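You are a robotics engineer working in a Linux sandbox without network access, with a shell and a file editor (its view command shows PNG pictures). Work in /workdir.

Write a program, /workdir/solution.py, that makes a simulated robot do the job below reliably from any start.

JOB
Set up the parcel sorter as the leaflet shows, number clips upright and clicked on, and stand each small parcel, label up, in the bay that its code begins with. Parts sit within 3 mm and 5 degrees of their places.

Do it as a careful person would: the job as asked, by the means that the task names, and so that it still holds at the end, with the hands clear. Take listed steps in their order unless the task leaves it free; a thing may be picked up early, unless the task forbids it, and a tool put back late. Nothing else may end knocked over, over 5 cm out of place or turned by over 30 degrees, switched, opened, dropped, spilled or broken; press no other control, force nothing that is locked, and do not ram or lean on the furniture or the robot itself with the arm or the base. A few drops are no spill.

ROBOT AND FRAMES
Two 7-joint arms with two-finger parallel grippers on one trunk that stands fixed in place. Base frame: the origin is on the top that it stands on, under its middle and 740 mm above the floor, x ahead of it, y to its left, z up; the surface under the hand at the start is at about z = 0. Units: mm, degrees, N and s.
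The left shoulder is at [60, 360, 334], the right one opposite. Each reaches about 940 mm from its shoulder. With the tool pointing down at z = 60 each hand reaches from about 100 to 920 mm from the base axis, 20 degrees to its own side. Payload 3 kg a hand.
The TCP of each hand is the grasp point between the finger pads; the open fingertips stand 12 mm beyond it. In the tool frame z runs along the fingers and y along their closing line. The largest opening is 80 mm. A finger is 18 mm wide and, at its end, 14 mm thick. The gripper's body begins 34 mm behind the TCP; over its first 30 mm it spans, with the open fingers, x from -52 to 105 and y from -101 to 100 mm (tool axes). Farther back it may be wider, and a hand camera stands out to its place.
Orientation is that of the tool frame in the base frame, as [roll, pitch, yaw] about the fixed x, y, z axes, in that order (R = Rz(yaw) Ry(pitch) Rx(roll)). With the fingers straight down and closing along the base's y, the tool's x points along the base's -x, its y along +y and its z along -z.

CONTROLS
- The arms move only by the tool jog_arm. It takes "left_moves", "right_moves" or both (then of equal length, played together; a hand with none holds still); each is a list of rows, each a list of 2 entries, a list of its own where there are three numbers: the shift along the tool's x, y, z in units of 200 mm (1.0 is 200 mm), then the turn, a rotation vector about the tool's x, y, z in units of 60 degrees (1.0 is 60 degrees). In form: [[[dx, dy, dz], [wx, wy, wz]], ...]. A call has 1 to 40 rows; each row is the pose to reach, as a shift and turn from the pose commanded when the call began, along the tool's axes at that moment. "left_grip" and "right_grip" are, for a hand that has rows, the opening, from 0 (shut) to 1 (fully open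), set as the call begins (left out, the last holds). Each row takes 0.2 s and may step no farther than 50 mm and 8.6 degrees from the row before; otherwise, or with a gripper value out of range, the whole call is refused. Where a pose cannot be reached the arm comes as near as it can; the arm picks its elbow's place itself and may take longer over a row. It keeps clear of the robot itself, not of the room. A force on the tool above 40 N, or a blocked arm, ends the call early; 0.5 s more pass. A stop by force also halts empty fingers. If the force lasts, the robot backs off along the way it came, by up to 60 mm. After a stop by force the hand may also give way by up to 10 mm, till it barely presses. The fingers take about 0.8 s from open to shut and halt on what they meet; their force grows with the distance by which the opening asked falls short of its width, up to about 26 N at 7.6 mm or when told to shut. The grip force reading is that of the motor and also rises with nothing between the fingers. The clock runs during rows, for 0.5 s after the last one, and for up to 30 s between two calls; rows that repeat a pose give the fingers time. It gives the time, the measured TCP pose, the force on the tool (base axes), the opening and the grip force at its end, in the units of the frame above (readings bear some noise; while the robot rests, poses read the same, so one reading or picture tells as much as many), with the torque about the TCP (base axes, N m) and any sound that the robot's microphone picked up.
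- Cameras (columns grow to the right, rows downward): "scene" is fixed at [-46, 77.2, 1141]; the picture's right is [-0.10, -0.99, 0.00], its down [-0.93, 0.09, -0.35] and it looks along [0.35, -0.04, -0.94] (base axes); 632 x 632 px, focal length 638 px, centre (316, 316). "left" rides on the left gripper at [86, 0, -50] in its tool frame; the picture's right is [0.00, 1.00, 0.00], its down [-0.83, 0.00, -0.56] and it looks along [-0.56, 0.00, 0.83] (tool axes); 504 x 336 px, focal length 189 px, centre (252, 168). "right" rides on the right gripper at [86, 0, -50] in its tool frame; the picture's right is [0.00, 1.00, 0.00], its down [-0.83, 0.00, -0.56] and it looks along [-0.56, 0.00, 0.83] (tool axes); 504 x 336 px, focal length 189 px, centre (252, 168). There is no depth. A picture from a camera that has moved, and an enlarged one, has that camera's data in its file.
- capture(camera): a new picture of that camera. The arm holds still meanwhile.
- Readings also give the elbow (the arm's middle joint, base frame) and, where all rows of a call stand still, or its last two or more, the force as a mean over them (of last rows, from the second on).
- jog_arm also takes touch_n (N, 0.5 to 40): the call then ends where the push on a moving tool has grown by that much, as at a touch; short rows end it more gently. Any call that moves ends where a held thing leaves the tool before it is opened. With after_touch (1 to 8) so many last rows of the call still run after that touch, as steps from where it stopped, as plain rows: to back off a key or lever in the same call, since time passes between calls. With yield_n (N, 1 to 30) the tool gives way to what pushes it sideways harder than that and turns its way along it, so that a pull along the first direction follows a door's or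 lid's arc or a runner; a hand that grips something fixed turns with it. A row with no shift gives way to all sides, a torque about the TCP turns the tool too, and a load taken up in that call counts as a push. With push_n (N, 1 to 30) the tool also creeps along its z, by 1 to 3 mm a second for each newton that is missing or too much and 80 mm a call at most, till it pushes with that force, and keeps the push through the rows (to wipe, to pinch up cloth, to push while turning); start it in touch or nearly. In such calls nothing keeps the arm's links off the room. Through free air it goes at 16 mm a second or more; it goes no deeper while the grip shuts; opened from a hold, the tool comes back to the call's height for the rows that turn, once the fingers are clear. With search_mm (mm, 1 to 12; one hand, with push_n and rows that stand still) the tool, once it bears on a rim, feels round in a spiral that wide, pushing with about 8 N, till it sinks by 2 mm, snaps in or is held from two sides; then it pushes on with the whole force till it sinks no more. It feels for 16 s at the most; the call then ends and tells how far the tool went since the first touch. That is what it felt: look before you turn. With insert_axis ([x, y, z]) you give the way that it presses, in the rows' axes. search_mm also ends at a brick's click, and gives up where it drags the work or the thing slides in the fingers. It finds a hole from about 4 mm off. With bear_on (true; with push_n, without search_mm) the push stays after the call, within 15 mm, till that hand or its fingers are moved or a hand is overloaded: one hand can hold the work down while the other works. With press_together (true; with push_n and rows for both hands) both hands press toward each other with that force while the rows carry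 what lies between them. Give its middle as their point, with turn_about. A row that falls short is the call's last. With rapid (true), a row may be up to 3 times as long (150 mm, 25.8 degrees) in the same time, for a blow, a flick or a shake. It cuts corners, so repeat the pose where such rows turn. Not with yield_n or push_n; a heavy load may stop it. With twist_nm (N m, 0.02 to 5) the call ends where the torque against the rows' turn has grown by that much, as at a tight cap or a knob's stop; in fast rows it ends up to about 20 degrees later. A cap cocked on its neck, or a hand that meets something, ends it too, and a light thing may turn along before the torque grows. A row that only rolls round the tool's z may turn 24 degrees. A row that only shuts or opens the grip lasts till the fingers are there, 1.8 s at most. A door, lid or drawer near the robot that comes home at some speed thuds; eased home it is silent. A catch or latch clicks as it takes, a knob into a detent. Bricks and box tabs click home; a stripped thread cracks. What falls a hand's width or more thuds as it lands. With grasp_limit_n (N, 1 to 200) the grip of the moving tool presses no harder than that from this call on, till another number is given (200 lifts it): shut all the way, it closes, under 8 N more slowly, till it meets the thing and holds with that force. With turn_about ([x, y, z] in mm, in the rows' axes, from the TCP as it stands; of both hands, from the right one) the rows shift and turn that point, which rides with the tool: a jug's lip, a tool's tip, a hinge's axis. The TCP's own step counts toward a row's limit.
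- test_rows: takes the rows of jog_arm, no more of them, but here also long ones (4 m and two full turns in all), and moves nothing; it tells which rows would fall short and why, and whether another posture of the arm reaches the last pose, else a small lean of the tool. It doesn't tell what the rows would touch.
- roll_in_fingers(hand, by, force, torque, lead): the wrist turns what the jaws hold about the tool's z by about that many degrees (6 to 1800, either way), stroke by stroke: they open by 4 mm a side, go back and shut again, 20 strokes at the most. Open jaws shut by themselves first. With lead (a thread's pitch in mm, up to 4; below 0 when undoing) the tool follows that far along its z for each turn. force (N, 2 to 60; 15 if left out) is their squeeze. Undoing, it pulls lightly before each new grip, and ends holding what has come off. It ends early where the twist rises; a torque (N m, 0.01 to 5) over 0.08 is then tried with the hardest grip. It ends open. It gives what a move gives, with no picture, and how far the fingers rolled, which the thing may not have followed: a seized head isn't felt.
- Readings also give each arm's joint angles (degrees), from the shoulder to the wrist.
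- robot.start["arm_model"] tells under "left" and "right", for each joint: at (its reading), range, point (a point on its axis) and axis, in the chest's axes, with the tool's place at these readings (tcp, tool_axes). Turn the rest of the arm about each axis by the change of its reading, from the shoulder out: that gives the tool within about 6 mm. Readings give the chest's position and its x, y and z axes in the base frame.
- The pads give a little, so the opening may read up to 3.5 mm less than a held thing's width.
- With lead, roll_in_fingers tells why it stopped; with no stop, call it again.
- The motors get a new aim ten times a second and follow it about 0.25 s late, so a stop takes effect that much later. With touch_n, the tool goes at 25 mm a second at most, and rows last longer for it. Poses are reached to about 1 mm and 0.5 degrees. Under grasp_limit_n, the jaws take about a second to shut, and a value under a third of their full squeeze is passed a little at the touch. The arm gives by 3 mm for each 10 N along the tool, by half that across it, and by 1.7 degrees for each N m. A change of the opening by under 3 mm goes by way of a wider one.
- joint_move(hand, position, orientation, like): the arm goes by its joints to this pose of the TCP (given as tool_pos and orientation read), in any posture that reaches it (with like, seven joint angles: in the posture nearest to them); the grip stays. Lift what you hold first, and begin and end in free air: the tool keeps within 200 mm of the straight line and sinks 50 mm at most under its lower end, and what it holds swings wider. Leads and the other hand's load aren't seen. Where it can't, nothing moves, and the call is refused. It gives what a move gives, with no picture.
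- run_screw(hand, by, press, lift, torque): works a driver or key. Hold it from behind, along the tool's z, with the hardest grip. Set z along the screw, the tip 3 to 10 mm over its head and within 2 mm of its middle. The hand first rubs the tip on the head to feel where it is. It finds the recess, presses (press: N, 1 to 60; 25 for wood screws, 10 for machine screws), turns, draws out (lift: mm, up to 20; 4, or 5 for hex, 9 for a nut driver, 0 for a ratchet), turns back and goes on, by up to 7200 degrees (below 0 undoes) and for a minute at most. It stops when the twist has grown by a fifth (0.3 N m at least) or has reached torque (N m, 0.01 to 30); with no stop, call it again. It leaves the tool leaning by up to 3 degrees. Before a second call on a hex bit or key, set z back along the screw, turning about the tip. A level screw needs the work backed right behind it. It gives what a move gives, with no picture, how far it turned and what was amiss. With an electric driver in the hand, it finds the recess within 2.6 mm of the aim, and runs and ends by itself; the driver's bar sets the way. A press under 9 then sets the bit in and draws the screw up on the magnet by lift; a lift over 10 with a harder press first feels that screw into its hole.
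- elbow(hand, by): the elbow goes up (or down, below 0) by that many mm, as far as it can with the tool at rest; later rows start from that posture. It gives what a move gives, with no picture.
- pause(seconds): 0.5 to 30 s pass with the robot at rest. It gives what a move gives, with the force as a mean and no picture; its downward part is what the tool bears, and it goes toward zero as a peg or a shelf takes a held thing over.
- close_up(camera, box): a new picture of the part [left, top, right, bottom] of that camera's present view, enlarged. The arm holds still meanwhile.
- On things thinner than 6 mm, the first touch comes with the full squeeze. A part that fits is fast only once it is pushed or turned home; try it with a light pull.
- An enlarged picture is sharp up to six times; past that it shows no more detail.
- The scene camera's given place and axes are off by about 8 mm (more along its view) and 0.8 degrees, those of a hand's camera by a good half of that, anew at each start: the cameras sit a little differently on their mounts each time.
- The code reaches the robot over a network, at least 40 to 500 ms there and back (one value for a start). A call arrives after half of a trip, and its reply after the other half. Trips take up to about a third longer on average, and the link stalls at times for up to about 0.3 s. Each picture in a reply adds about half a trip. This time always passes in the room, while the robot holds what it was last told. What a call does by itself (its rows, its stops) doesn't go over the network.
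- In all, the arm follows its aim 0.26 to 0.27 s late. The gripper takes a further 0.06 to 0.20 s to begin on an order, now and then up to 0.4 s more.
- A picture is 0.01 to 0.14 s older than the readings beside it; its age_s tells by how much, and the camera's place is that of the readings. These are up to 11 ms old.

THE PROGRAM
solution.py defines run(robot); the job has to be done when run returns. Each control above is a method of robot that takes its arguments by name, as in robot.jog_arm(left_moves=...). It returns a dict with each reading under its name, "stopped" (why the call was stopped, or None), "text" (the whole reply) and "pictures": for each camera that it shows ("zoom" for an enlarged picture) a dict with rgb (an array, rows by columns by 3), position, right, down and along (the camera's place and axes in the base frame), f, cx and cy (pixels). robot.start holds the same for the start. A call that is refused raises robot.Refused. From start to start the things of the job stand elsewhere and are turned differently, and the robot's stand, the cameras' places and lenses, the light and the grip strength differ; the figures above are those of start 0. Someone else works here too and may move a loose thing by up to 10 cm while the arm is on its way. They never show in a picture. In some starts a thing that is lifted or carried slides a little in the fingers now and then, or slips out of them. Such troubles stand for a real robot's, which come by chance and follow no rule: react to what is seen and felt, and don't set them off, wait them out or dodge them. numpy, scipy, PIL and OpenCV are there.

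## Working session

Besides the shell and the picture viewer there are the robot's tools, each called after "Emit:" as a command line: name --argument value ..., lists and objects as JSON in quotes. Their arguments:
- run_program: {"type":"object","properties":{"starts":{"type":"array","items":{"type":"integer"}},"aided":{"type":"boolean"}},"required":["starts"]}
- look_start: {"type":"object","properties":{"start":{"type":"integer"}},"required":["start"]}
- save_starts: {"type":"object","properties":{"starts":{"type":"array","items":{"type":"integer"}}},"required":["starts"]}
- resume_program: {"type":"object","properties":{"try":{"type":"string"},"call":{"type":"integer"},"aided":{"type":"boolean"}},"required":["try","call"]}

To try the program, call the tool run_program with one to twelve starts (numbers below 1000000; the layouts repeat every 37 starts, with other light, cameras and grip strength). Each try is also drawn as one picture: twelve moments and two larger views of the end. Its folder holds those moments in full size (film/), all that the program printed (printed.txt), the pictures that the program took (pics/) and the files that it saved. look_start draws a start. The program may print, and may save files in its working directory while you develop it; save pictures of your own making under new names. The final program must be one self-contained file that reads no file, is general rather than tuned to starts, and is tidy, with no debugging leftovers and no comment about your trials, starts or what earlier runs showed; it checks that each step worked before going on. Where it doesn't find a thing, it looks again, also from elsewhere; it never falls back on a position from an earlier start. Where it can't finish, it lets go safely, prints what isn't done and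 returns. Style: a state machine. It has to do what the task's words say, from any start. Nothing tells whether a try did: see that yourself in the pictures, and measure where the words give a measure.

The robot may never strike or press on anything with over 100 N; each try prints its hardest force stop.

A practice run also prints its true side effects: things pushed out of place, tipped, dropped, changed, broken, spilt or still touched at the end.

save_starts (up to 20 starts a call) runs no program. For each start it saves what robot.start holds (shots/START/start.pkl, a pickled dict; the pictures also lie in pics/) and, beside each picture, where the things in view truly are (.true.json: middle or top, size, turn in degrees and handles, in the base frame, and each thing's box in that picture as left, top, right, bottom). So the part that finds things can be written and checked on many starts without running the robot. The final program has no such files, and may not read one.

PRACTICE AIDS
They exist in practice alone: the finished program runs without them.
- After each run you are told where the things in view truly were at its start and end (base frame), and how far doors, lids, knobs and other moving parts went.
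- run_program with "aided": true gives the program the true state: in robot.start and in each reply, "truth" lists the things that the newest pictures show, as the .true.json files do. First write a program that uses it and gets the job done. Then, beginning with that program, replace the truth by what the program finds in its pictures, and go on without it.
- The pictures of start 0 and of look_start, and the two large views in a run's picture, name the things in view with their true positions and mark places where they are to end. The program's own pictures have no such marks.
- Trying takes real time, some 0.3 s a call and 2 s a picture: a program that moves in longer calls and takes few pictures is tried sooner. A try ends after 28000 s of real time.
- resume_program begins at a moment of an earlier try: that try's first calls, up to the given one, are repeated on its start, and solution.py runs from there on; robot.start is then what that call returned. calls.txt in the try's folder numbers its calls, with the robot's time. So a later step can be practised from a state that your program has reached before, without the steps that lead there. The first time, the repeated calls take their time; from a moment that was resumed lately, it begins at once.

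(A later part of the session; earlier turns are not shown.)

```bash
cd /workdir && cat src/f_edges.py src/g_looks.py src/h_mover.py
```

```text
# ---------------------------------------------------------------------------- matching outlines to pictures

# Turns red, green and blue into brightness and two (magnified) measures of colour.
OPPONENT = np.array([[1, 1, 1], [4.2, -4.2, 0], [2.4, 2.4, -4.8]], np.float32).T


def contrast(inside, outside):
    """How two colours differ, whatever the exposure."""
    inside, outside = np.asarray(inside, np.float32), np.asarray(outside, np.float32)
    return (inside - outside) @ OPPONENT / ((inside + outside).sum(-1, keepdims=True) + 20)


def likeness(seen, expected):
    """1 where a contrast is as expected, 0 where there is none and -1 where it is reversed."""
    size = norm(expected, axis=-1)
    return (seen * expected).sum(-1) / (size * np.maximum(norm(seen, axis=-1), size / 2))


class Edges:
    """Samples of a thing's outlines, in named groups. Seen from outside, the inside is on an edge's left."""

    def __init__(self, play=0.6):
        self.play = play  # how far the real outlines may stray from these
        self.rows, self.groups = np.zeros((0, 5, 3)), np.zeros(0, "U16")

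    def line(self, group, a, b, normal, change, step, beyond=(0, 0, 0)):
        length = norm(b - a)
        count = max(1, round(length / step))
        rows = [(a + (b - a) * (k + 0.5) / count, (b - a) / length, normal, beyond, change) for k in range(count)]
        self.rows, self.groups = np.concatenate([self.rows, rows]), np.r_[self.groups, [group] * count]

    def outline(self, group, frame, polygon, change, step):
        """A closed outline in the frame's xy plane."""
        points = apply(frame, np.c_[polygon, np.zeros(len(polygon))])
        for a, b in zip(points, np.roll(points, -1, 0)):
            self.line(group, a, b, frame[:3, Z], change, step)

    def digit(self, group, frame, number, height, change):
        for polygon in DIGITS[number]:
            self.outline(group, frame, np.reshape(polygon, (-1, 2)) * height / 200, change, height / 5)

    def silhouette(self, group, size, rounding, change, step):
        """The rounded edges of a box; each counts only where its other face is turned away."""
        for normal, beyond in itertools.product(np.r_[np.eye(3), -np.eye(3)], repeat=2):
            along = np.cross(normal, beyond)
            if along.any():
                a, b = ((normal + beyond + end * along) * (size / 2 - rounding) for end in (-1, 1))
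                self.line(group, a, b, normal, change, step, beyond * rounding)

    def only(self, *groups, every=1):
        part, keep = Edges(self.play), np.isin(self.groups, groups)
        part.rows, part.groups = self.rows[keep][::every], self.groups[keep][::every]
        return part

    def facing(self, picture, at):
        """For the samples that face the camera: their indices, points and inward directions in the picture."""
        points, along, normal, beyond, _ = self.rows.transpose(1, 0, 2)
        sight = apply(inverse(at), picture.camera[:3, 3]) - points
        sight /= norm(sight, axis=1, keepdims=True)
        least = np.where(beyond.any(1), 0, 0.2)
        index = np.flatnonzero(((sight * normal).sum(1) > least) & ((sight * beyond).sum(1) <= 0))
        outward = np.cross(along, sight)
        points = points + outward * (norm(beyond, axis=1) / (norm(outward, axis=1) + 1e-9))[:, None]
        pixels = picture.project(apply(at, points[index]))
        tangent = picture.project(apply(at, points[index] + 0.1 * along[index])) - pixels
        return index, points[index], tangent[:, ::-1] * (1, -1) / (norm(tangent, axis=1, keepdims=True) + 1e-9)

    def profiles(self, picture, at, reach, gap):
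        """The contrast across each visible sample, at whole pixels up to reach on either side of it."""
        samples = self.facing(picture, at)
        index, points, inward = (column[picture.shows(apply(at, samples[1]))] for column in samples)
        steps = np.arange(-reach - gap, reach + gap + 1)
        colours = picture.colours(picture.project(apply(at, points))[:, None] + inward[:, None] * steps[:, None])
        return index, points, inward, contrast(colours[:, 2 * gap:], colours[:, :-2 * gap])

    def agreement(self, picture, at):
        """For each group that is mostly in view, how well the picture bears it out."""
        play, gap = (int(np.clip(round(mm * picture.scale(at)), 1, 8)) for mm in (self.play, 1))
        index, _, _, seen = self.profiles(picture, at, play, gap)
        scores = likeness(seen, self.rows[index, 4:]).max(1)
        groups, facing = self.groups[index], self.groups[self.facing(picture, at)[0]]
        return {group: scores[groups == group].mean() for group in np.unique(groups)
                if (groups == group).sum() > 0.3 * (facing == group).sum()}

    def scan(self, picture, poses, shifts, gap, keep=3):
        """The poses that match best when each is tried at each shift; gap is the slack in mm."""
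        found = []
        for at in poses:
            index, points, inward = self.facing(picture, at)
            if not len(index):
                continue
            pixels = picture.project(apply(at, points) + shifts[:, None])
            across = inward * gap * picture.scale(at)
            seen = contrast(picture.colours(pixels + across), picture.colours(pixels - across))
            scores = (likeness(seen, self.rows[index, 4].astype(np.float32)) * picture.clear(pixels)).mean(1)
            found.append((scores.max(), shifted(at, shifts[scores.argmax()])))
        chosen = []
        for _, at in sorted(found, key=lambda entry: -entry[0]):
            if len(chosen) < keep and all(max(difference(at, other)) > 20 for other in chosen):
                chosen.append(at)
        return chosen

    def align(self, pictures, place, spread, reach):
        """The numbers for which place(numbers, picture) lays the outlines on the pictures' edges.

        They are expected within spread of zero; edges are sought up to reach (mm) away.
        """
        spread = np.asarray(spread, float)
        numbers = np.zeros(len(spread))
        for share in (1, 0.7, 0.45, 0.3, 0.15, 0.1):
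            slopes, misses, weights, plays = [], [], [], []
            for picture in pictures:
                at = place(numbers, picture)
                span = max(2, int(np.ceil(reach * share * picture.scale(at))))
                index, points, inward, seen = self.profiles(picture, at, span + 1, 1 + (picture.scale(at) > 1.5))
                expected = self.rows[index, 4:]
                response = (seen * expected).sum(-1) / (expected ** 2).sum(-1)
                steps = np.arange(-span, span + 1)
                best = 1 + (response[:, 1:-1] * (1 - 0.5 * (steps / span) ** 2)).argmax(1)
                before, peak, after = (response[np.arange(len(best)), best + k] for k in (-1, 0, 1))
                vertex = (after - before) / np.maximum(2 * (2 * peak - before - after), 1e-6)
                misses.append(best - span - 1 + np.clip(vertex, -1, 1))
                weights.append(np.clip(peak * 4, 0, 1) ** 2)
                plays.append(np.full(len(index), max(0.6, span / 4)))
                nudged = np.array([place(numbers + step, picture) for step in np.eye(len(spread)) * 0.01])
                moves = picture.project(apply(nudged, points)) - picture.project(apply(at, points))
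                slopes.append((moves * inward).sum(-1).T / 0.01)
            slopes, misses, weights, plays = map(np.concatenate, (slopes, misses, weights, plays))
            step = np.zeros(len(spread))
            for slack in (4, 2, 1, 1):
                trust = weights / ((slack * plays) ** 2 + (misses - slopes @ step) ** 2)
                step = np.linalg.solve(slopes.T * trust @ slopes + np.diag(spread ** -2.0),
                                       slopes.T * trust @ misses - numbers / spread ** 2)
            numbers += step
        return numbers

    def settle(self, picture, at, reach, spread=(20, 20, 0.01, 0.01, 0.01, 20)):
        """A pose refined by a shift and a turn along the base's axes; by default it stays level."""
        def place(six, _=None):
            return shifted(twist(six) @ pose(rotation=at[:3, :3]), at[:3, 3])

        return place(self.align([picture], place, spread, reach))


# ---------------------------------------------------------------------------- what the things look like

# Outlines of the bold digits on tray, clips and labels: x, y, x, y ... for a height of 200.
DIGITS = {
    1: [(-11, 100, -61, 67, -61, 36, -13, 66, -13, -70, -62, -70, -62, -100, 73, -100, 73, -70, 27, -70, 27, 100)],
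    2: [(-37, 95, -64, 68, -69, 46, -29, 44, -22, 62, -3, 71, 15, 66, 24, 45, 17, 25, -35, -22, -60, -52, -70, -72,
         -70, -99, 69, -99, 69, -67, -23, -67, -4, -42, 32, -14, 54, 10, 66, 42, 60, 74, 44, 92, 21, 101, -14, 102)],
    3: [(-9, 104, -40, 95, -63, 75, -69, 49, -32, 45, -23, 66, -5, 72, 17, 66, 23, 45, 14, 25, -24, 19, -24, -13,
         12, -16, 27, -35, 24, -57, -1, -68, -23, -61, -34, -41, -74, -45, -66, -73, -50, -90, -26, -99, 14, -101,
         48, -89, 68, -60, 71, -37, 62, -15, 29, 4, 57, 22, 65, 48, 59, 76, 44, 92, 21, 102)],
    4: [(53, 100, 8, 100, -76, -29, -76, -59, 14, -59, 14, -100, 53, -100, 53, -59, 79, -59, 79, -30, 53, -30),
        (14, 62, 14, -30, -42, -30)],
    5: [(-58, 100, -65, -10, -29, -12, -13, 0, 5, 1, 23, -10, 31, -33, 17, -63, -7, -68, -33, -46, -71, -50, -53, -84,
         -28, -97, 9, -100, 49, -85, 67, -61, 73, -32, 67, -3, 48, 23, 13, 35, -24, 27, -22, 70, 58, 70, 58, 100)],
    6: [(-12, 102, -51, 76, -65, 46, -70, 13, -70, -25, -63, -59, -47, -82, -22, -98, 12, -102, 36, -95, 57, -78,
         69, -50, 70, -23, 58, 9, 29, 28, -2, 29, -30, 12, -26, 43, -19, 59, -3, 70, 18, 65, 27, 50, 63, 59, 53, 83,
         16, 103), (-8, -2, 18, -6, 29, -31, 22, -61, 3, -70, -21, -57, -28, -26)]}

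# Colours, at an exposure that shows the bench as BENCH.
BENCH, WHITE, INK, CARD, PAPER = (135, 135, 135), (232, 232, 235), (50, 48, 45), (135, 112, 68), (165, 160, 152)
COLOURS = {1: (185, 50, 48), 2: (215, 108, 35), 3: (205, 173, 35), 4: (50, 133, 70), 5: (45, 90, 178), 6: (108, 60, 155)}
SURE = 0.62  # the least agreement at which a thing counts as seen

# The turns that leave a box's shape as it is.
FLIPS = [pose(rotation=rotation) for rotation in (np.eye(3), turn(Z, 180), turn(X, 180), turn(Y, 180))]


def rectangle(x0, x1, y0, y1):
    return [(x0, y0), (x1, y0), (x1, y1), (x0, y1)]


def tray_edges():
    edges = Edges()
    for number, (x, y) in BAYS.items():
        edges.digit(str(number), flat(x, y + 1.2 * np.sign(y), FLOOR, -90), number, 36.7, contrast(BENCH, INK) * 0.8)
    return edges


def leaflet_edges():
    """The leaflet's three darkest drawings, and the rim of its sheet."""
    edges, sheet = Edges(1.5), pose(rotation=turn(Y, -LEAFLET_LEAN) @ turn(Z, -90))
    drawings = {"tray": [(-195, 201), (-117, 181), (-104, 213), (-182, 230)], "above": rectangle(110.4, 192.5, 46, 86.5),
                "sorter": [(6, 66), (83, 46.5), (96, 79), (19, 97)]}
    for group, polygon in drawings.items():
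        edges.outline(group, sheet, polygon, contrast(INK, PAPER), 6)
    edges.outline("sheet", sheet, rectangle(-210, 210, 0, 297), contrast(PAPER, BENCH), 20)
    return edges


@lru_cache(None)
def part_edges(part):
    edges, (length, width, height) = Edges(1.8 if part.kind == "parcel" else 0.6), part.size
    top = pose((0, 0, height / 2))
    if part.kind == "clip":
        colour = COLOURS[part.number]
        edges.silhouette("shape", part.size, 2, contrast(np.multiply(colour, 0.8), BENCH), 2)
        edges.digit("digit", top, part.number, 13.2, contrast(INK if part.number in (2, 3) else WHITE, colour))
    elif part.kind == "parcel":
        edges.silhouette("shape", part.size, 3, contrast(np.multiply(CARD, 0.7), BENCH), 6)
        edges.outline("label", top, rectangle(-17, 39, -18, 18), contrast(WHITE, CARD), 4)
        edges.digit("digit", top @ pose((-8.6, 1.5, 0)), part.number, 13.2, contrast(INK, WHITE))
        for quarter, (x, way) in itertools.product(range(4), ((4, -1), (21.5, 1))):
            face = turn(X, 90 * quarter)
            _, across, out = np.abs(face.T @ part.size) / 2
            a, b = (face @ (x - length / 2, end * way * (across - 3), out) for end in (-1, 1))
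            edges.line("band", a, b, face[:, Z], contrast(COLOURS[part.number], CARD), 5)
    else:
        spans = [(-length / 2, -3.1), (3.1, length / 2)] if part.kind == "short divider" else [(-length / 2, length / 2)]
        change = contrast(WHITE, np.add(WHITE, BENCH) / 2)
        for x0, x1 in spans:
            ring = apply(top, np.c_[rectangle(x0, x1, -width / 2, width / 2), np.zeros(4)])
            for a, b in (ring[:2], ring[2:]):
                edges.line("rim", a, b, top[:3, Z], change, 4)
            for a, b, way in ((ring[1], ring[2], 1), (ring[3], ring[0], -1)):
                edges.line("ends", a + (b - a) * 0.15, b - (b - a) * 0.15, top[:3, Z], change, 0.8, (way * 0.01, 0, 0))
    return edges


def belief(part, pictures, at):
    """How well pictures bear out that the part is at this pose."""
    agreements = [part_edges(part).agreement(picture, at) for picture in pictures]
    best = {group: max(a.get(group, -1) for a in agreements) for a in agreements for group in a}
    scores = list(best.values())
    return (np.mean(scores) + min(scores)) / 2 if scores else 0.0


def colour_spots(picture, number):
    """Middles and areas (in pixels) of the patches that have the colour of a number."""
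    hue, saturation, value = np.moveaxis(cv2.cvtColor(picture.rgb, cv2.COLOR_RGB2HSV), -1, 0)
    own_hue, own_saturation, _ = cv2.cvtColor(np.float32([[COLOURS[number]]]), cv2.COLOR_RGB2HSV)[0, 0]
    warm = number in (2, 3)  # these two are near the colour of cardboard and wood
    mask = (np.abs((hue - own_hue + 180) % 360 - 180) < (7.5 if warm else 18)) & (value > 25) & (picture.free > 0)
    mask &= saturation > own_saturation * (0.7 if warm else 0.5)
    _, _, stats, middles = cv2.connectedComponentsWithStats(cv2.dilate(mask.astype(np.uint8), np.ones((3, 3))))
    return list(zip(middles[1:], stats[1:, cv2.CC_STAT_AREA]))


def recognise(part, picture, spot, rests=RESTS[:1], level=0.0):
    """The likeliest pose of a clip or parcel whose colour shows at a pixel, and the belief in it."""
    edges, parcel = part_edges(part), part.kind == "parcel"
    coarse = edges.only("shape", "label", "band", every=2)
    gap, slack, yaws = (3, 24, range(0, 360, 8)) if parcel else (2, 10, range(0, 180, 12))
    mark = np.array([13 - part.size[X] / 2 if parcel else 0, 0, 0])
    found = []
    for rest in rests:
        poses = []
        for rotation in turn(Z, yaws) @ rest:
            at = resting(part, rotation, 0, 0, level)
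            middle = picture.at_height(spot, level + (at[Z, 3] - level) * 1.6) - rotation @ mark
            poses.append(shifted(at, middle * (1, 1, 0)))
        for at in coarse.scan(picture, poses, lattice(slack, slack, gap), gap, keep=2):
            at = coarse.settle(picture, at, 2 * gap)
            for flip in FLIPS[:1 if parcel else 2]:
                fitted = edges.settle(picture, at @ flip, gap)
                found.append((fitted, belief(part, [picture], fitted)))
    return max(found, key=lambda entry: entry[1], default=(None, 0.0))


# ---------------------------------------------------------------------------- moving about

class Mover:
    """Takes the arms from place to place."""

    def __init__(self, navigator):
        self.navigator, self.world, self.hands = navigator, navigator.world, navigator.hands

    def travel(self, hand, joints):
        """Goes to a posture if there is a clear way, and tells whether there was."""
        way = self.navigator.route(hand, joints, self.world.obstacles(without=[hand.part]))
        for stop in way or ():
            hand.swing(stop)
        return way is not None

    def park(self, hand, heading):
        if hand.parked == heading:
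            return
        if not self.travel(hand, hand.arm.park(heading)):
            other = self.navigator.other(hand)
            if not (any(self.travel(other, other.arm.park(h)) for h in PARK_HEADINGS)
                    and self.travel(hand, hand.arm.park(heading))):
                raise Setback(f"there is no clear way to park the {hand.name} arm")
        hand.parked = heading

    def go(self, stand):
        """Takes up a stance or a viewpoint."""
        idle = self.navigator.other(stand.hand)
        sweep = idle.arm.spheres(np.linspace(idle.joints, idle.arm.park(stand.park), 8))
        if idle.parked != stand.park and sphere_gap(sweep, stand.hand.arm.spheres(stand.hand.joints)).min() < 60:
            if not stand.hand.part:
                self.travel(stand.hand, stand.hand.arm.park(PARK_HEADINGS[0]))
        self.park(idle, stand.park)
        if not self.travel(stand.hand, stand.joints):
            raise Setback(f"there is no clear way for the {stand.hand.name} arm")

    def visit(self, viewpoints, cost):
        """Goes to the cheapest viewpoint that can be reached, and returns it, or None."""
        for viewpoint in sorted(viewpoints, key=cost)[:3]:
            try:
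                self.go(viewpoint)
                return viewpoint
            except Setback:
                continue
        return None

    def overlook(self, target, distance, heading=0, slope=85):
        """Brings either hand's camera to look at a point; returns that hand, or None."""
        headings = heading + np.array([0, 30, -30, 60, -60, 120, -120, 180])
        viewpoints = [v for hand in self.hands for v in self.navigator.viewpoints(hand, target, distance, headings)]
        viewpoint = self.visit(viewpoints, lambda v: v.strain + abs(v.slope - slope) / 8
                               + angle_between(v.heading, heading) / 60 + 0.5 * (v.hand.parked is not None))
        return viewpoint and viewpoint.hand
```

```bash
cd /workdir && cat src/i_eyes.py src/j_skills.py
```

```text
# ---------------------------------------------------------------------------- looking

# Places to look at for loose parts, in the tray's frame; the likeliest come first.
ZONES = [(120, 370), (-30, 100), (0, -430), (-30, -170), (260, -380), (260, 330), (-150, 420), (-100, -680),
         (200, -680), (-220, -200), (-220, 150), (120, 0)]
TRAY_SPREAD, MOUNT_SPREAD = (20, 20, 2), (4, 4, 5, 0.5, 0.5, 0.5)  # how far off they may be before calibration


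class Eyes:
    """Finds things with the hands' cameras and notes them in the world."""

    def __init__(self, mover):
        self.mover, self.navigator, self.world, self.hands = mover, mover.navigator, mover.world, mover.hands
        self.tray_pictures = []

    def wide_picture(self, hand):
        picture = hand.photograph()
        gains = picture.white_balance()
        picture.rgb *= np.float32(gains)
        hand.balance = hand.balance * gains
        return picture

    def find_tray(self):
        edges = tray_edges()
        for y, heading in ((-145, 0), (200, 0), (-450, 0), (-145, 60), (200, -60), (-450, 60)):
            hand = self.mover.overlook(np.array([300, y, 0]), 560, heading)
            if hand is None:
                continue
            picture = self.wide_picture(hand)
            poses = [flat(300, y, 0, yaw) for yaw in ((-4, 0, 4) if heading == 0 else range(-20, 21, 4))]
            for at in edges.only(*edges.groups, every=2).scan(picture, poses, lattice(110, 420, 4), 3.2, keep=1):
                at = edges.settle(picture, at, 8)
                if sum(score > SURE for score in edges.agreement(picture, at).values()) >= 5:
                    self.world.tray = at
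                    self.tray_pictures.append(picture)
                    return
        raise Setback("the tray is not to be seen")

    def photograph_tray(self, hand):
        """Takes pictures of the tray's digits from the sides that tell most about camera and tray."""
        tray = self.world.tray
        digits = np.array([(*xy, FLOOR) for xy in BAYS.values()])

        def information(viewpoint):
            def pixels(numbers):
                view = hand.view_from(hand.arm.tool(viewpoint.joints), twist(numbers[3:]))
                return view.project(apply(tray @ flat(*numbers[:2], 0, numbers[2]), digits))

            seen = pixels(np.zeros(9))
            slopes = np.array([(pixels(step / 100) - seen)[hand.view.clear(seen)].ravel() * 100 for step in np.eye(9)])
            return slopes @ slopes.T / 0.1 ** 2

        gains = {viewpoint: information(viewpoint) for y, distance in itertools.product((-130, 0, 130), (240, 420))
                 for viewpoint in self.navigator.viewpoints(hand, apply(tray, (0, y, 0)), distance, slopes=(85, 60))}
        known = np.diag(np.array(TRAY_SPREAD + MOUNT_SPREAD, float) ** -2)
        for count in range(4):
            viewpoint = self.mover.visit(gains, lambda v: 0.15 * v.strain - np.linalg.slogdet(known + gains[v])[1])
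            if viewpoint is None:
                raise Setback(f"the {hand.name} camera cannot be brought over the tray")
            known = known + gains.pop(viewpoint)
            if count == 0:
                self.wide_picture(hand)
            self.tray_pictures.append(hand.photograph(apply(tray, corners((120, 260, 12)))))

    def calibrate(self):
        """Works out how the cameras sit on their mounts, and where exactly the tray is."""
        edges, start = tray_edges(), self.world.tray

        def unpack(numbers):
            mounts = {hand: twist(numbers[3 + 6 * k:9 + 6 * k]) for k, hand in enumerate(self.hands)}
            return start @ flat(numbers[0], numbers[1], 0, numbers[2]), mounts

        def place(numbers, picture):
            tray, mounts = unpack(numbers)
            return picture.camera @ inverse(picture.stated @ mounts[picture.hand]) @ tray

        numbers = edges.align(self.tray_pictures, place, TRAY_SPREAD + MOUNT_SPREAD * 2, 14)
        scores = [s for p in self.tray_pictures for s in edges.agreement(p, place(numbers, p)).values()]
        if np.median(scores) < 0.85:
            raise Setback("the pictures of the tray do not agree")
        self.world.tray, mounts = unpack(numbers)
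        for hand in self.hands:
            hand.mount = mounts[hand]

    def find_leaflet(self):
        edges, expected = leaflet_edges(), self.world.tray @ flat(215, 0, 0)
        poses = [expected @ flat(0, 0, 0, yaw) for yaw in range(-14, 15, 2)]
        for heading in (0, 50, -50):
            hand = self.mover.overlook(apply(expected, (30, 0, 60)), 480, heading, slope=70)
            if hand is None:
                continue
            picture = self.wide_picture(hand)
            for at in edges.scan(picture, poses, lattice(60, 110, 4), 3.5):
                at = edges.settle(picture, at, 6)
                if sum(score > 0.8 for score in edges.agreement(picture, at).values()) >= 2:
                    self.world.leaflet = at
                    return
        raise Setback("the leaflet is not to be seen")

    def find_stored(self, hand, parts):
        """Looks for dividers in their holders."""
        expected = [self.world.tray @ part.stored for part in parts]
        picture = hand.photograph(np.vstack([apply(at, corners(part.size + 50)) for at, part in zip(expected, parts)]))
        for part, near in zip(parts, expected):
            edges = part_edges(part)
            poses = [near @ flat(0, 0, 0, yaw) for yaw in (-2, 0, 2)]
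            for at in edges.scan(picture, poses, lattice(16, 16, 2), 2, keep=1):
                at = edges.settle(picture, at, 3)
                if belief(part, [picture], at) > SURE:
                    part.pose = at

    def explained(self, picture, pixel):
        """Whether a pixel shows a known part, the leaflet, the other kit or a wall."""
        world, known = self.world, Obstacles()
        for block in OTHER_KIT_BLOCKS + WALL_BLOCKS:
            known.add(world.tray, *block)
        for part in world.parts:
            if part.pose is not None and not part.is_divider:
                known.add_box(part.pose, part.size)
        if world.leaflet is not None:
            depth, width, height = LEAFLET_SIZE
            known.add(world.leaflet, 10, depth, 10 - width / 2, width / 2 - 10, height, LEAFLET_LEAN)
        sight = np.array([picture.at_height(pixel, height) for height in range(12, 280, 6)])
        return known.clearance(sight) < 1

    def search(self, hand):
        """Looks for all missing clips and parcels from where the hand is."""
        wide = self.wide_picture(hand)
        for number in COLOURS:
            for pixel, area in sorted(colour_spots(wide, number), key=lambda spot: -spot[1]):
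                missing = [p for p in self.world.parts if p.pose is None and p.number == number and not p.is_divider]
                middle = wide.at_height(pixel, 35)
                area /= wide.scale(pose(middle)) ** 2
                if not missing or not 130 < area < 9000 or self.explained(wide, pixel):
                    continue
                zoom = hand.photograph(middle + corners((150, 150, 30)))
                self.identify(zoom, zoom.project(middle), missing)

    def identify(self, zoom, pixel, parts):
        spots = [spot for spot in colour_spots(zoom, parts[0].number) if norm(spot[0] - pixel) < 50]
        if spots:
            pixel = max(spots, key=lambda spot: spot[1])[0]
        for part in parts:
            at, score = recognise(part, zoom, pixel)
            if score > SURE and "digit" in part_edges(part).agreement(zoom, at):
                part.pose = at
                return

    def survey(self, wanted, zones, heading=0, distance=520):
        """Looks at zones of the bench until the wanted parts are found."""
        world = self.world
        for zone in zones:
            if all(part.pose is not None for part in wanted):
                return
            hand = self.mover.overlook(apply(world.tray, (*zone, 0)), distance, heading)
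            if hand is None:
                continue
            for kind in ("short divider", "long divider"):
                parts = [part for part in world.parts if part.kind == kind and part.pose is None]
                if parts and norm(parts[0].stored[:2, 3] - zone) < 230:
                    self.find_stored(hand, parts)
            self.search(hand)

    def find_again(self, part):
        """Looks for a part round its last place first, then all over the bench from other sides."""
        if part.last_place is not None:
            for heading in (0, 90, -90):
                self.survey([part], [apply(inverse(self.world.tray), part.last_place)[:2]], heading, 380)
        self.survey([part], ZONES, (70, -70, 0)[part.setbacks % 3], 420)

    def measure(self, parts):
        """Measures parts anew from above; a part that no view bears out is forgotten."""
        for heading in (0, 90, -90):
            hand = parts and self.mover.overlook(np.mean([part.pose[:3, 3] for part in parts], 0), 400, heading)
            for part in list(parts) if hand else ():
                at = self.confirm(hand, part, part.pose)
                if at is not None:
                    part.pose, parts = at, [other for other in parts if other is not part]
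        for part in parts:
            part.forget(part.pose)

    def recheck(self, place):
        """Measures the loose parts round a place where something went amiss."""
        self.measure([part for part in self.world.parts
                      if not part.done and part.pose is not None and norm(part.pose[:2, 3] - place[:2]) < 190])

    def confirm(self, hand, part, at):
        """The part's pose, if the hand's camera shows it close to the expected one; else None."""
        picture = hand.photograph(apply(at, corners(part.size + 16)))
        seen = part_edges(part).settle(picture, at, 3 if part.is_divider else 5)
        if belief(part, [picture], seen) < SURE:
            return None
        return at if part.is_divider and max(difference(at, seen)) < 4 else seen

    def held_pose(self, hand, expected):
        """Where the picture shows the held part in the tool's frame."""
        part, tool, edges = hand.part, hand.tool, part_edges(hand.part)
        picture = hand.photograph(apply(tool @ expected, corners(part.size + 24)))

        def place(six, _=None):
            return tool @ twist(six) @ expected

        at = place(edges.align([picture], place, (5, 0.7, 5, 1, 8, 1), 5))
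        return inverse(tool) @ at if belief(part, [picture], at) > SURE else expected


# ---------------------------------------------------------------------------- handling parts

IN_GRIP = np.array([1, 0, 1, 0, 1, 0])  # the shifts and turns of a part that shut fingers leave free
# Sideways trials in the tool's frame when a part meets a rim on its way in.
FEELERS = ((0, 0), (0, 0), (1.5, 0), (-1.5, 0), (0, 1.2), (0, -1.2), (3, 0), (-3, 0))


class Skills:
    """Takes, pushes and fits parts, checking each step."""

    def __init__(self, eyes):
        self.eyes, self.mover, self.world = eyes, eyes.mover, eyes.world
        self.first_sight = None  # how the camera showed the held part before any slide

    def reach(self, transfer):
        """Checks that the part is still there and brings the fingers down to it."""
        part, stance, hand = transfer.part, transfer.pick, transfer.pick.hand
        hand.open()
        self.mover.go(stance)
        expected, seen = part.pose, self.eyes.confirm(hand, part, part.pose)
        if seen is None or max(difference(seen, expected)) > 5:
            raise Setback(f"{part} is not where it was")
        part.pose = seen
        tool = part.pose @ inverse(expected) @ stance.tool
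        hand.jog(raised(tool, stance.lift), hold=3, opening=stance.opening)
        touch = 12 if transfer.give else 5
        if hand.jog(raised(tool, 3), step=5, touch_n=touch)["stopped"] or not hand.creep(tool, touch):
            raise Setback(f"the hand met something on its way to {part}")
        if not hand.arrived(tool):
            raise Setback(f"the {hand.name} arm does not reach {part}")
        return tool

    def push(self, transfer):
        stance, hand = transfer.pick, transfer.pick.hand
        way = transfer.put.tool[:3, 3] - stance.tool[:3, 3]
        hand.jog(shifted(self.reach(transfer), way), step=5, touch_n=8)
        hand.jog(shifted(hand.aim, -4 * way / norm(way)))
        hand.jog(raised(hand.aim, stance.lift), step=12)
        transfer.part.pose = transfer.goal

    def take(self, transfer):
        part, grasp, hand = transfer.part, transfer.grasp, transfer.pick.hand
        tool = self.reach(transfer)
        hand.grip(0)
        if abs(hand.width + 1 - grasp.width) > (3 if grasp.exact else 10):
            raise Setback(f"the fingers did not shut on {part}")
        miss = untwist(inverse(hand.tool) @ tool)
        hand.part, hand.held, hand.held_width = part, twist(miss * IN_GRIP) @ inverse(grasp.tool), hand.width
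        self.first_sight = self.eyes.held_pose(hand, hand.held) if part.is_divider else hand.held
        hand.jog(raised(hand.aim, transfer.pick.lift), step=12)
        self.check_hold(hand)

    def check_hold(self, hand):
        if not hand.holding:
            raise Setback(f"{hand.part} slipped out of the fingers")

    def follow_slide(self, hand):
        """Looks whether the part has slid in the fingers, and allows for it."""
        self.check_hold(hand)
        sight = self.eyes.held_pose(hand, self.first_sight)
        slide = untwist(sight @ inverse(self.first_sight)) * IN_GRIP
        if not hand.part.is_divider or np.abs(slide).max() > 1.5:
            hand.held, self.first_sight = twist(slide) @ hand.held, sight

    def put(self, stance, goal, exact):
        """Carries the held part to the goal and leaves it there."""
        hand, part = stance.hand, stance.hand.part
        self.mover.go(stance)
        entry = 3 if not exact else PEG_TOP - WALL_TOP if part.kind == "clip" else WALL_TOP - FLOOR
        for dx, dy in FEELERS[:None if exact or part.is_divider else 2]:
            self.follow_slide(hand)
            tool = goal @ inverse(hand.held) @ pose((dx, dy, 0))
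            if self.click_on(hand, tool, entry) if exact and part.kind == "clip" else self.lower(hand, tool, entry):
                self.let_go(hand, stance.opening, stance.lift)
                part.pose = goal
                return
            self.check_hold(hand)
            hand.jog(raised(tool, entry + 8), step=12)
        raise Setback(f"{part} does not go into its place")

    def lower(self, hand, tool, entry):
        """Lowers the held part gently, and tells whether it came to rest at the right height."""
        if not hand.jog(raised(tool, entry + 6), step=5, touch_n=6)["stopped"]:
            hand.creep(raised(tool, -4), 6)
        return hand.holding and hand.tool[Z, 3] < tool[Z, 3] + 2.5

    def click_on(self, hand, tool, entry):
        if not hand.jog(raised(tool, entry + 6), step=5, touch_n=6)["stopped"]:
            hand.creep(raised(tool, entry - 1), 6)
        heard = ""
        for height in (5, 1.5, -2.5):
            reply = hand.jog(raised(tool, height), step=1.5, touch_n=20)
            heard += str(reply.get("heard"))
            if reply["stopped"]:
                break
        return "snap" in heard

    def let_go(self, hand, opening, lift):
        hand.jog(raised(hand.aim, np.clip(hand.force[Z], 0, 15) * 0.25))
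        hand.grip(max(opening, hand.width + 4), hold=2)
        hand.part = None
        hand.jog(raised(hand.aim, 4))
        hand.jog(raised(hand.aim, lift - 4), step=12)
        hand.open()

    def set_down(self, hand):
        """Leaves the held part on whatever lies below it."""
        part = hand.part
        hand.jog(raised(hand.aim, 14 - hand.aim[Z, 3]), step=12, touch_n=4)
        part.forget(hand.tool)
        self.let_go(hand, hand.width + 10, 80)
```

```bash
cd /workdir && cat src/k_job.py dev_log.py data.py pv.py ed.py build.py
```

```text
# ---------------------------------------------------------------------------- the job

PATIENCE = 8  # setbacks with one part before it is given up


class Job:
    """The state machine. Each state is a method that returns the next state."""

    def __init__(self, robot):
        readings = dict(robot.start)
        self.hands = [Hand(robot, name, readings) for name in ("left", "right")]
        self.world = World()
        navigator = Navigator(self.world, self.hands)
        self.planner, self.mover = Planner(navigator), Mover(navigator)
        self.eyes = Eyes(self.mover)
        self.skills = Skills(self.eyes)
        self.part, self.transfer = None, None
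        self.false_starts, self.inspections = 0, 0

    def run(self):
        state = self.raise_hands
        while state:
            try:
                state = state()
            except Setback as setback:
                print(f"Setback: {setback}.")
                state = self.after_setback(state)
        for part in self.world.parts:
            if not part.done:
                print(f"Not done: {part}.")

    def after_setback(self, state):
        if state == self.finish:
            return None
        if self.part is None:
            self.false_starts += 1
            return self.raise_hands if self.false_starts < 3 else self.finish
        self.part.setbacks += 1
        if state in (self.take, self.push, self.put):
            stance = self.transfer.put if state == self.put else self.transfer.pick
            self.transfer.part.failures.append((stance.hand, stance.tool))
            return self.recover
        return {self.recover: self.give_way, self.give_way: self.look_again}.get(state, self.choose)

    def raise_hands(self):
        for hand in self.hands:
            hand.jog(raised(hand.aim, max(1, 380 - hand.aim[Z, 3])), step=45)
        return self.find_tray

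    def find_tray(self):
        self.eyes.find_tray()
        return self.calibrate

    def calibrate(self):
        for hand in sorted(self.hands, key=lambda hand: hand.parked is not None):
            self.eyes.photograph_tray(hand)
        self.eyes.calibrate()
        return self.survey

    def survey(self):
        self.eyes.find_leaflet()
        self.eyes.survey(self.world.parts, ZONES)
        self.world.surveyed = True
        return self.choose

    def choose(self):
        """Picks the next part of the leaflet's first unfinished step."""
        to_do = [part for part in self.world.parts if not part.done and part.setbacks < PATIENCE]
        if not to_do:
            return self.inspect
        self.part = next((part for part in to_do if part.pose is None), None)
        if self.part:
            return self.find_part
        step = sorted((part for part in to_do if part.step == to_do[0].step), key=lambda part: part.setbacks // 3)
        self.part = next((part for part in step if not self.planner.shut_in(part, step)), step[0])
        return self.plan

    def find_part(self):
        self.eyes.find_again(self.part)
        if self.part.pose is None:
            self.part.setbacks += 3
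            raise Setback(f"{self.part} is not to be seen")
        return self.choose

    def plan(self):
        shut_in = self.planner.shut_in(self.part, [part for part in self.world.parts if not part.done])
        self.transfer = (shut_in and self.planner.clear_away(shut_in[0])) or self.planner.plan(self.part)
        self.part.transfers += 1
        if self.transfer is None or self.part.transfers > 3 * PATIENCE:
            self.part.setbacks += 2
            raise Setback(f"there is no way to move {self.part}")
        return self.take if self.transfer.grasp else self.push

    def push(self):
        self.skills.push(self.transfer)
        return self.check

    def take(self):
        self.skills.take(self.transfer)
        return self.put

    def put(self):
        self.skills.put(self.transfer.put, self.transfer.goal, self.transfer.final)
        return self.check

    def check(self):
        """Looks at the part that was just left, and at the leaflet if that was eased back."""
        transfer, part, hand = self.transfer, self.transfer.part, self.transfer.pick.hand
        hand.open()
        part.pose = self.eyes.confirm(hand, part, transfer.goal)
        if part.pose is None:
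            part.forget(transfer.goal)
            self.eyes.find_again(part)
        part.done = transfer.final and part.fits(self.world.tray)
        if transfer.give:
            self.eyes.find_leaflet()
        if transfer.final and not part.done:
            raise Setback(f"{part} does not sit as it should")
        return self.choose

    def recover(self):
        """Takes a part that is still held back to where it came from, or draws the empty hand up."""
        transfer, part, hand = self.transfer, self.transfer.part, self.transfer.pick.hand
        if hand.holding:
            self.skills.put(transfer.pick, part.pose, exact=False)
        else:
            if hand.part:
                part.forget(hand.tool)
            hand.part = None
            hand.grip(max(hand.width, transfer.pick.opening), hold=2)
            hand.jog(raised(hand.aim, max(1, transfer.pick.hover[Z, 3] - hand.aim[Z, 3])), step=12)
        return self.look_again

    def give_way(self):
        hand = self.transfer.pick.hand
        if hand.part:
            self.skills.set_down(hand)
        return self.look_again

    def look_again(self):
        self.transfer.pick.hand.open()
        part = self.transfer.part
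        self.eyes.recheck(part.last_place if part.pose is None else part.pose[:3, 3])
        return self.choose

    def inspect(self):
        """Measures all clips and parcels in the tray once more; any that is amiss is done again."""
        self.inspections += 1
        fitted = [part for part in self.world.parts if part.done and not part.is_divider]
        if self.inspections > 3:
            return self.finish
        self.eyes.measure(fitted)
        for part in fitted:
            part.done = part.fits(self.world.tray)
        return self.finish if all(part.done for part in fitted) else self.choose

    def finish(self):
        for hand in self.hands:
            self.mover.park(hand, PARK_HEADINGS[0])
        return None


def run(robot):
    Job(robot).run()


import pickle,time,traceback
_run=run
def run(robot):
    np.set_printoptions(precision=1,suppress=True,linewidth=200)
    out=open('trace.txt','w'); pics=[]; S=dict(n=0,t=0,truth=None); worlds=[]
    def say(*a): print(*a,file=out,flush=True)
    globals()['print']=lambda *a,file=None,flush=False:(__import__('builtins').print(*a,file=file,flush=flush),file or say('PRINT',*a))
    class Spy:
        Refused=robot.Refused; start=robot.start
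        def __getattr__(s,n):
            def f(**k):
                S['n']+=1
                try: r=getattr(robot,n)(**k)
                except robot.Refused as e: say('  #%d %s REFUSED %s'%(S['n'],n,str(e)[:90]),np.array(k.get('like',0)),[h.joints for h in job.hands if h.name==k.get('hand')]); raise
                S['t']=r.get('t',S['t'])
                if n in('capture','close_up'):
                    h=[x for x in job.hands if x.name==k['camera']][0]
                    d=dict(list(r['pictures'].values())[0]); d['rgb']=cv2.imencode('.png',d['rgb'])[1]
                    d.update(hand=h.name,tool=h.tool,truth=r.get('truth'),width=h.width,mount=h.mount,balance=h.balance,held=h.held,part=str(h.part),call=S['n']); pics.append(d); S['truth']=r.get('truth')
                    say('  #%d pic%d %s'%(S['n'],len(pics)-1,n))
                elif n!='test_rows':
                    h=k.get('hand') or('left' if 'left_moves' in k else 'right')
                    say('  #%d t%.0f %s %s'%(S['n'],S['t'],n[:5],h[0]),np.array(r[h+'_tool_pos']),'w',r[h+'_width'],'F',np.array(r[h+'_ft_force']),{a:b for a,b in k.items() if a not in('hand','position','orientation','like') and 'moves' not in a} or '',(r['stopped'] or '')[:110],r.get('heard') or '')
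                return r
            return f
    job=Job(Spy())
    def show(v):
        if isinstance(v,np.ndarray) and v.shape==(4,4): return 'P%s%s'%(v[:3,3],Rotation.from_matrix(v[:3,:3]).as_euler('xyz',degrees=True))
        if isinstance(v,Transfer): return 'T(%s %s grasp %s cost %.1f pick %.1f open %.0f put %.1f open %.0f goal %s)'%(v.part,v.pick.hand.name,v.grasp and show(v.grasp.tool),v.cost,v.pick.cost,v.pick.opening,v.put.cost,v.put.opening,show(v.goal))
        if isinstance(v,Hand): return v.name
        if isinstance(v,(Part,float,int,str,bool)) or v is None: return str(v)
        return ''
    def wrap(o,n):
        f=getattr(o,n)
        def g(*a,**k):
            t=time.process_time()
            try: r=f(*a,**k)
            except Setback as e:
                say(n,'SETBACK',e); raise
            say(n,*[show(x) for x in a],'->',show(r),'cpu%.1f'%(time.process_time()-t))
            if n in('confirm','held_pose') and S['truth']:
                part=a[1] if n=='confirm' else a[0].part
                p=(a[2] if r is None else r) if n=='confirm' else a[0].tool@r
                t=min(S['truth'],key=lambda t:norm(t['centre']-p[:3,3]) if 'centre' in t else 1e9); say('    truth',t['name'],t['centre'],t.get('yaw'),t.get('tilt'),'err',p[:3,3]-t['centre'],*(('TRUE slide',(inverse(a[0].tool)@np.r_[t['centre'],1])[:3]-a[0].held[:3,3],'seen',untwist(r@inverse(a[1]))) if n=='held_pose' else ()))
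            if n=='calibrate' or n=='survey' and not worlds:
                W=job.world; say('    tray',show(W.tray),'leaflet',show(W.leaflet),*[untwist(h.mount) for h in job.hands])
                if n=='survey': say('    '+'; '.join('%s %s'%(p,'?' if p.pose is None else np.r_[p.pose[:3,3],yaw_of(p.pose)].round()) for p in W.parts)); worlds.append((W.tray,W.leaflet,[p.pose for p in W.parts]))
            return r
        setattr(o,n,g)
    for o,names in((job.eyes,'find_tray calibrate find_leaflet survey confirm held_pose find_again measure examine'),(job.planner,'plan'),(job.skills,'take put push set_down'),(job.planner,'clear_away')):
        for n in names.split():
            if hasattr(o,n): wrap(o,n)
    try: job.run()
    except Exception: say(traceback.format_exc()); print(traceback.format_exc())
    print('calls',S['n'],'pics',len(pics),'t',S['t'])
    pickle.dump(dict(pics=pics,worlds=worlds,start={k:v for k,v in robot.start.items() if k!='pictures'}),open('log.pkl','wb'))
from core import *
import pickle,glob,types
np.set_printoptions(precision=2,suppress=True,linewidth=170)
def runs(pat='runs/012_*'): 
    for d in sorted(glob.glob(pat)): yield d,pickle.load(open(d+'/log.pkl','rb'))
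def named(D,n): return [t for t in D['truth'] if t['name']==n]
def tpose(t): return flat(*t['centre'],t['yaw'])
def rect(pic,T,w,h,k):
    g=np.stack(np.meshgrid(np.arange(-w/2,w/2,k),-np.arange(-h/2,h/2,k),[0]),-1)[:,:,0]
    uv=pic.project(g@T[:3,:3].T+T[:3,3]).astype(np.float32); return cv2.remap(pic.rgb,uv[...,0],uv[...,1],cv2.INTER_CUBIC)
def mk(p,mount=np.eye(4),bal=(1,1,1)):
    f=apply(p['tool'],finger_points(p['width'])); return Picture(p,types.SimpleNamespace(mount=mount,balance=bal),(f[::2],f[1::2]))
def draw(pic,E,at,col=(255,0,255),im=None):
    im=np.clip(pic.rgb*(.6+.4*pic.free[...,None]),0,255).astype(np.uint8).copy() if im is None else im
    for u,v in pic.project(apply(at,E.facing(pic,at)[1])):
        if 0<=u<im.shape[1]-1 and 0<=v<im.shape[0]-1: im[int(v+.5),int(u+.5)]=col
    return im
def load(run):
    d=glob.glob('/workdir/runs/*'+run)[-1] if not run.startswith('runs') else run
    return pickle.load(open(d+'/log.pkl','rb'))
def pic(D,i):
    q=dict(D['pics'][i]); q['rgb']=cv2.imdecode(q['rgb'],1); p=mk(q,q['mount'],q['balance']); p.q=q; return p
class Fake:
    def __init__(s,D):
        s.start=dict(D['start']); s.start['pictures']=pickle.load(open('/workdir/shots/0/start.pkl','rb'))['pictures']
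        z=pickle.load(open('/workdir/shots/0/start.pkl','rb'))
        for k in z:
            if k.startswith(('left_','right_')): s.start[k]=z[k]
def jobof(D,w=0):
    job=Job(Fake(D)); W=job.world; W.tray,W.leaflet,P=D['worlds'][w]; W.surveyed=True
    for p,a in zip(W.parts,P): p.pose=a
    return job
import sys
from data import *
from show import sheet
D=load(sys.argv[1]); sheet([cv2.putText(pic(D,int(i)).rgb.clip(0,255).astype(np.uint8),i,(5,20),0,.7,(255,0,255),2) for i in sys.argv[2].split(',')],int(sys.argv[3]) if len(sys.argv)>3 else 3,sc=float(sys.argv[4]) if len(sys.argv)>4 else 1)
def sub(f,a,b,c=1):
    f='/workdir/src/'+f if '/' not in f else f
    s=open(f).read(); assert a in s,(f,a); open(f,'w').write(s.replace(a,b,c))
def between(f,a,b,new):
    """replace from a (inclusive) to b (exclusive)"""
    f='/workdir/src/'+f if '/' not in f else f
    s=open(f).read(); i=s.index(a); j=s.index(b,i+1) if b else len(s); open(f,'w').write(s[:i]+new+s[j:])
import glob,sys
src=''.join(open(f).read() for f in sorted(glob.glob('/workdir/src/[a-y]_*.py')))
extra=''.join(open(f).read() for f in sys.argv[1:])
open('/workdir/core.py','w').write(src)
open('/workdir/solution.py','w').write((src+extra).rstrip()+'\n')
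```

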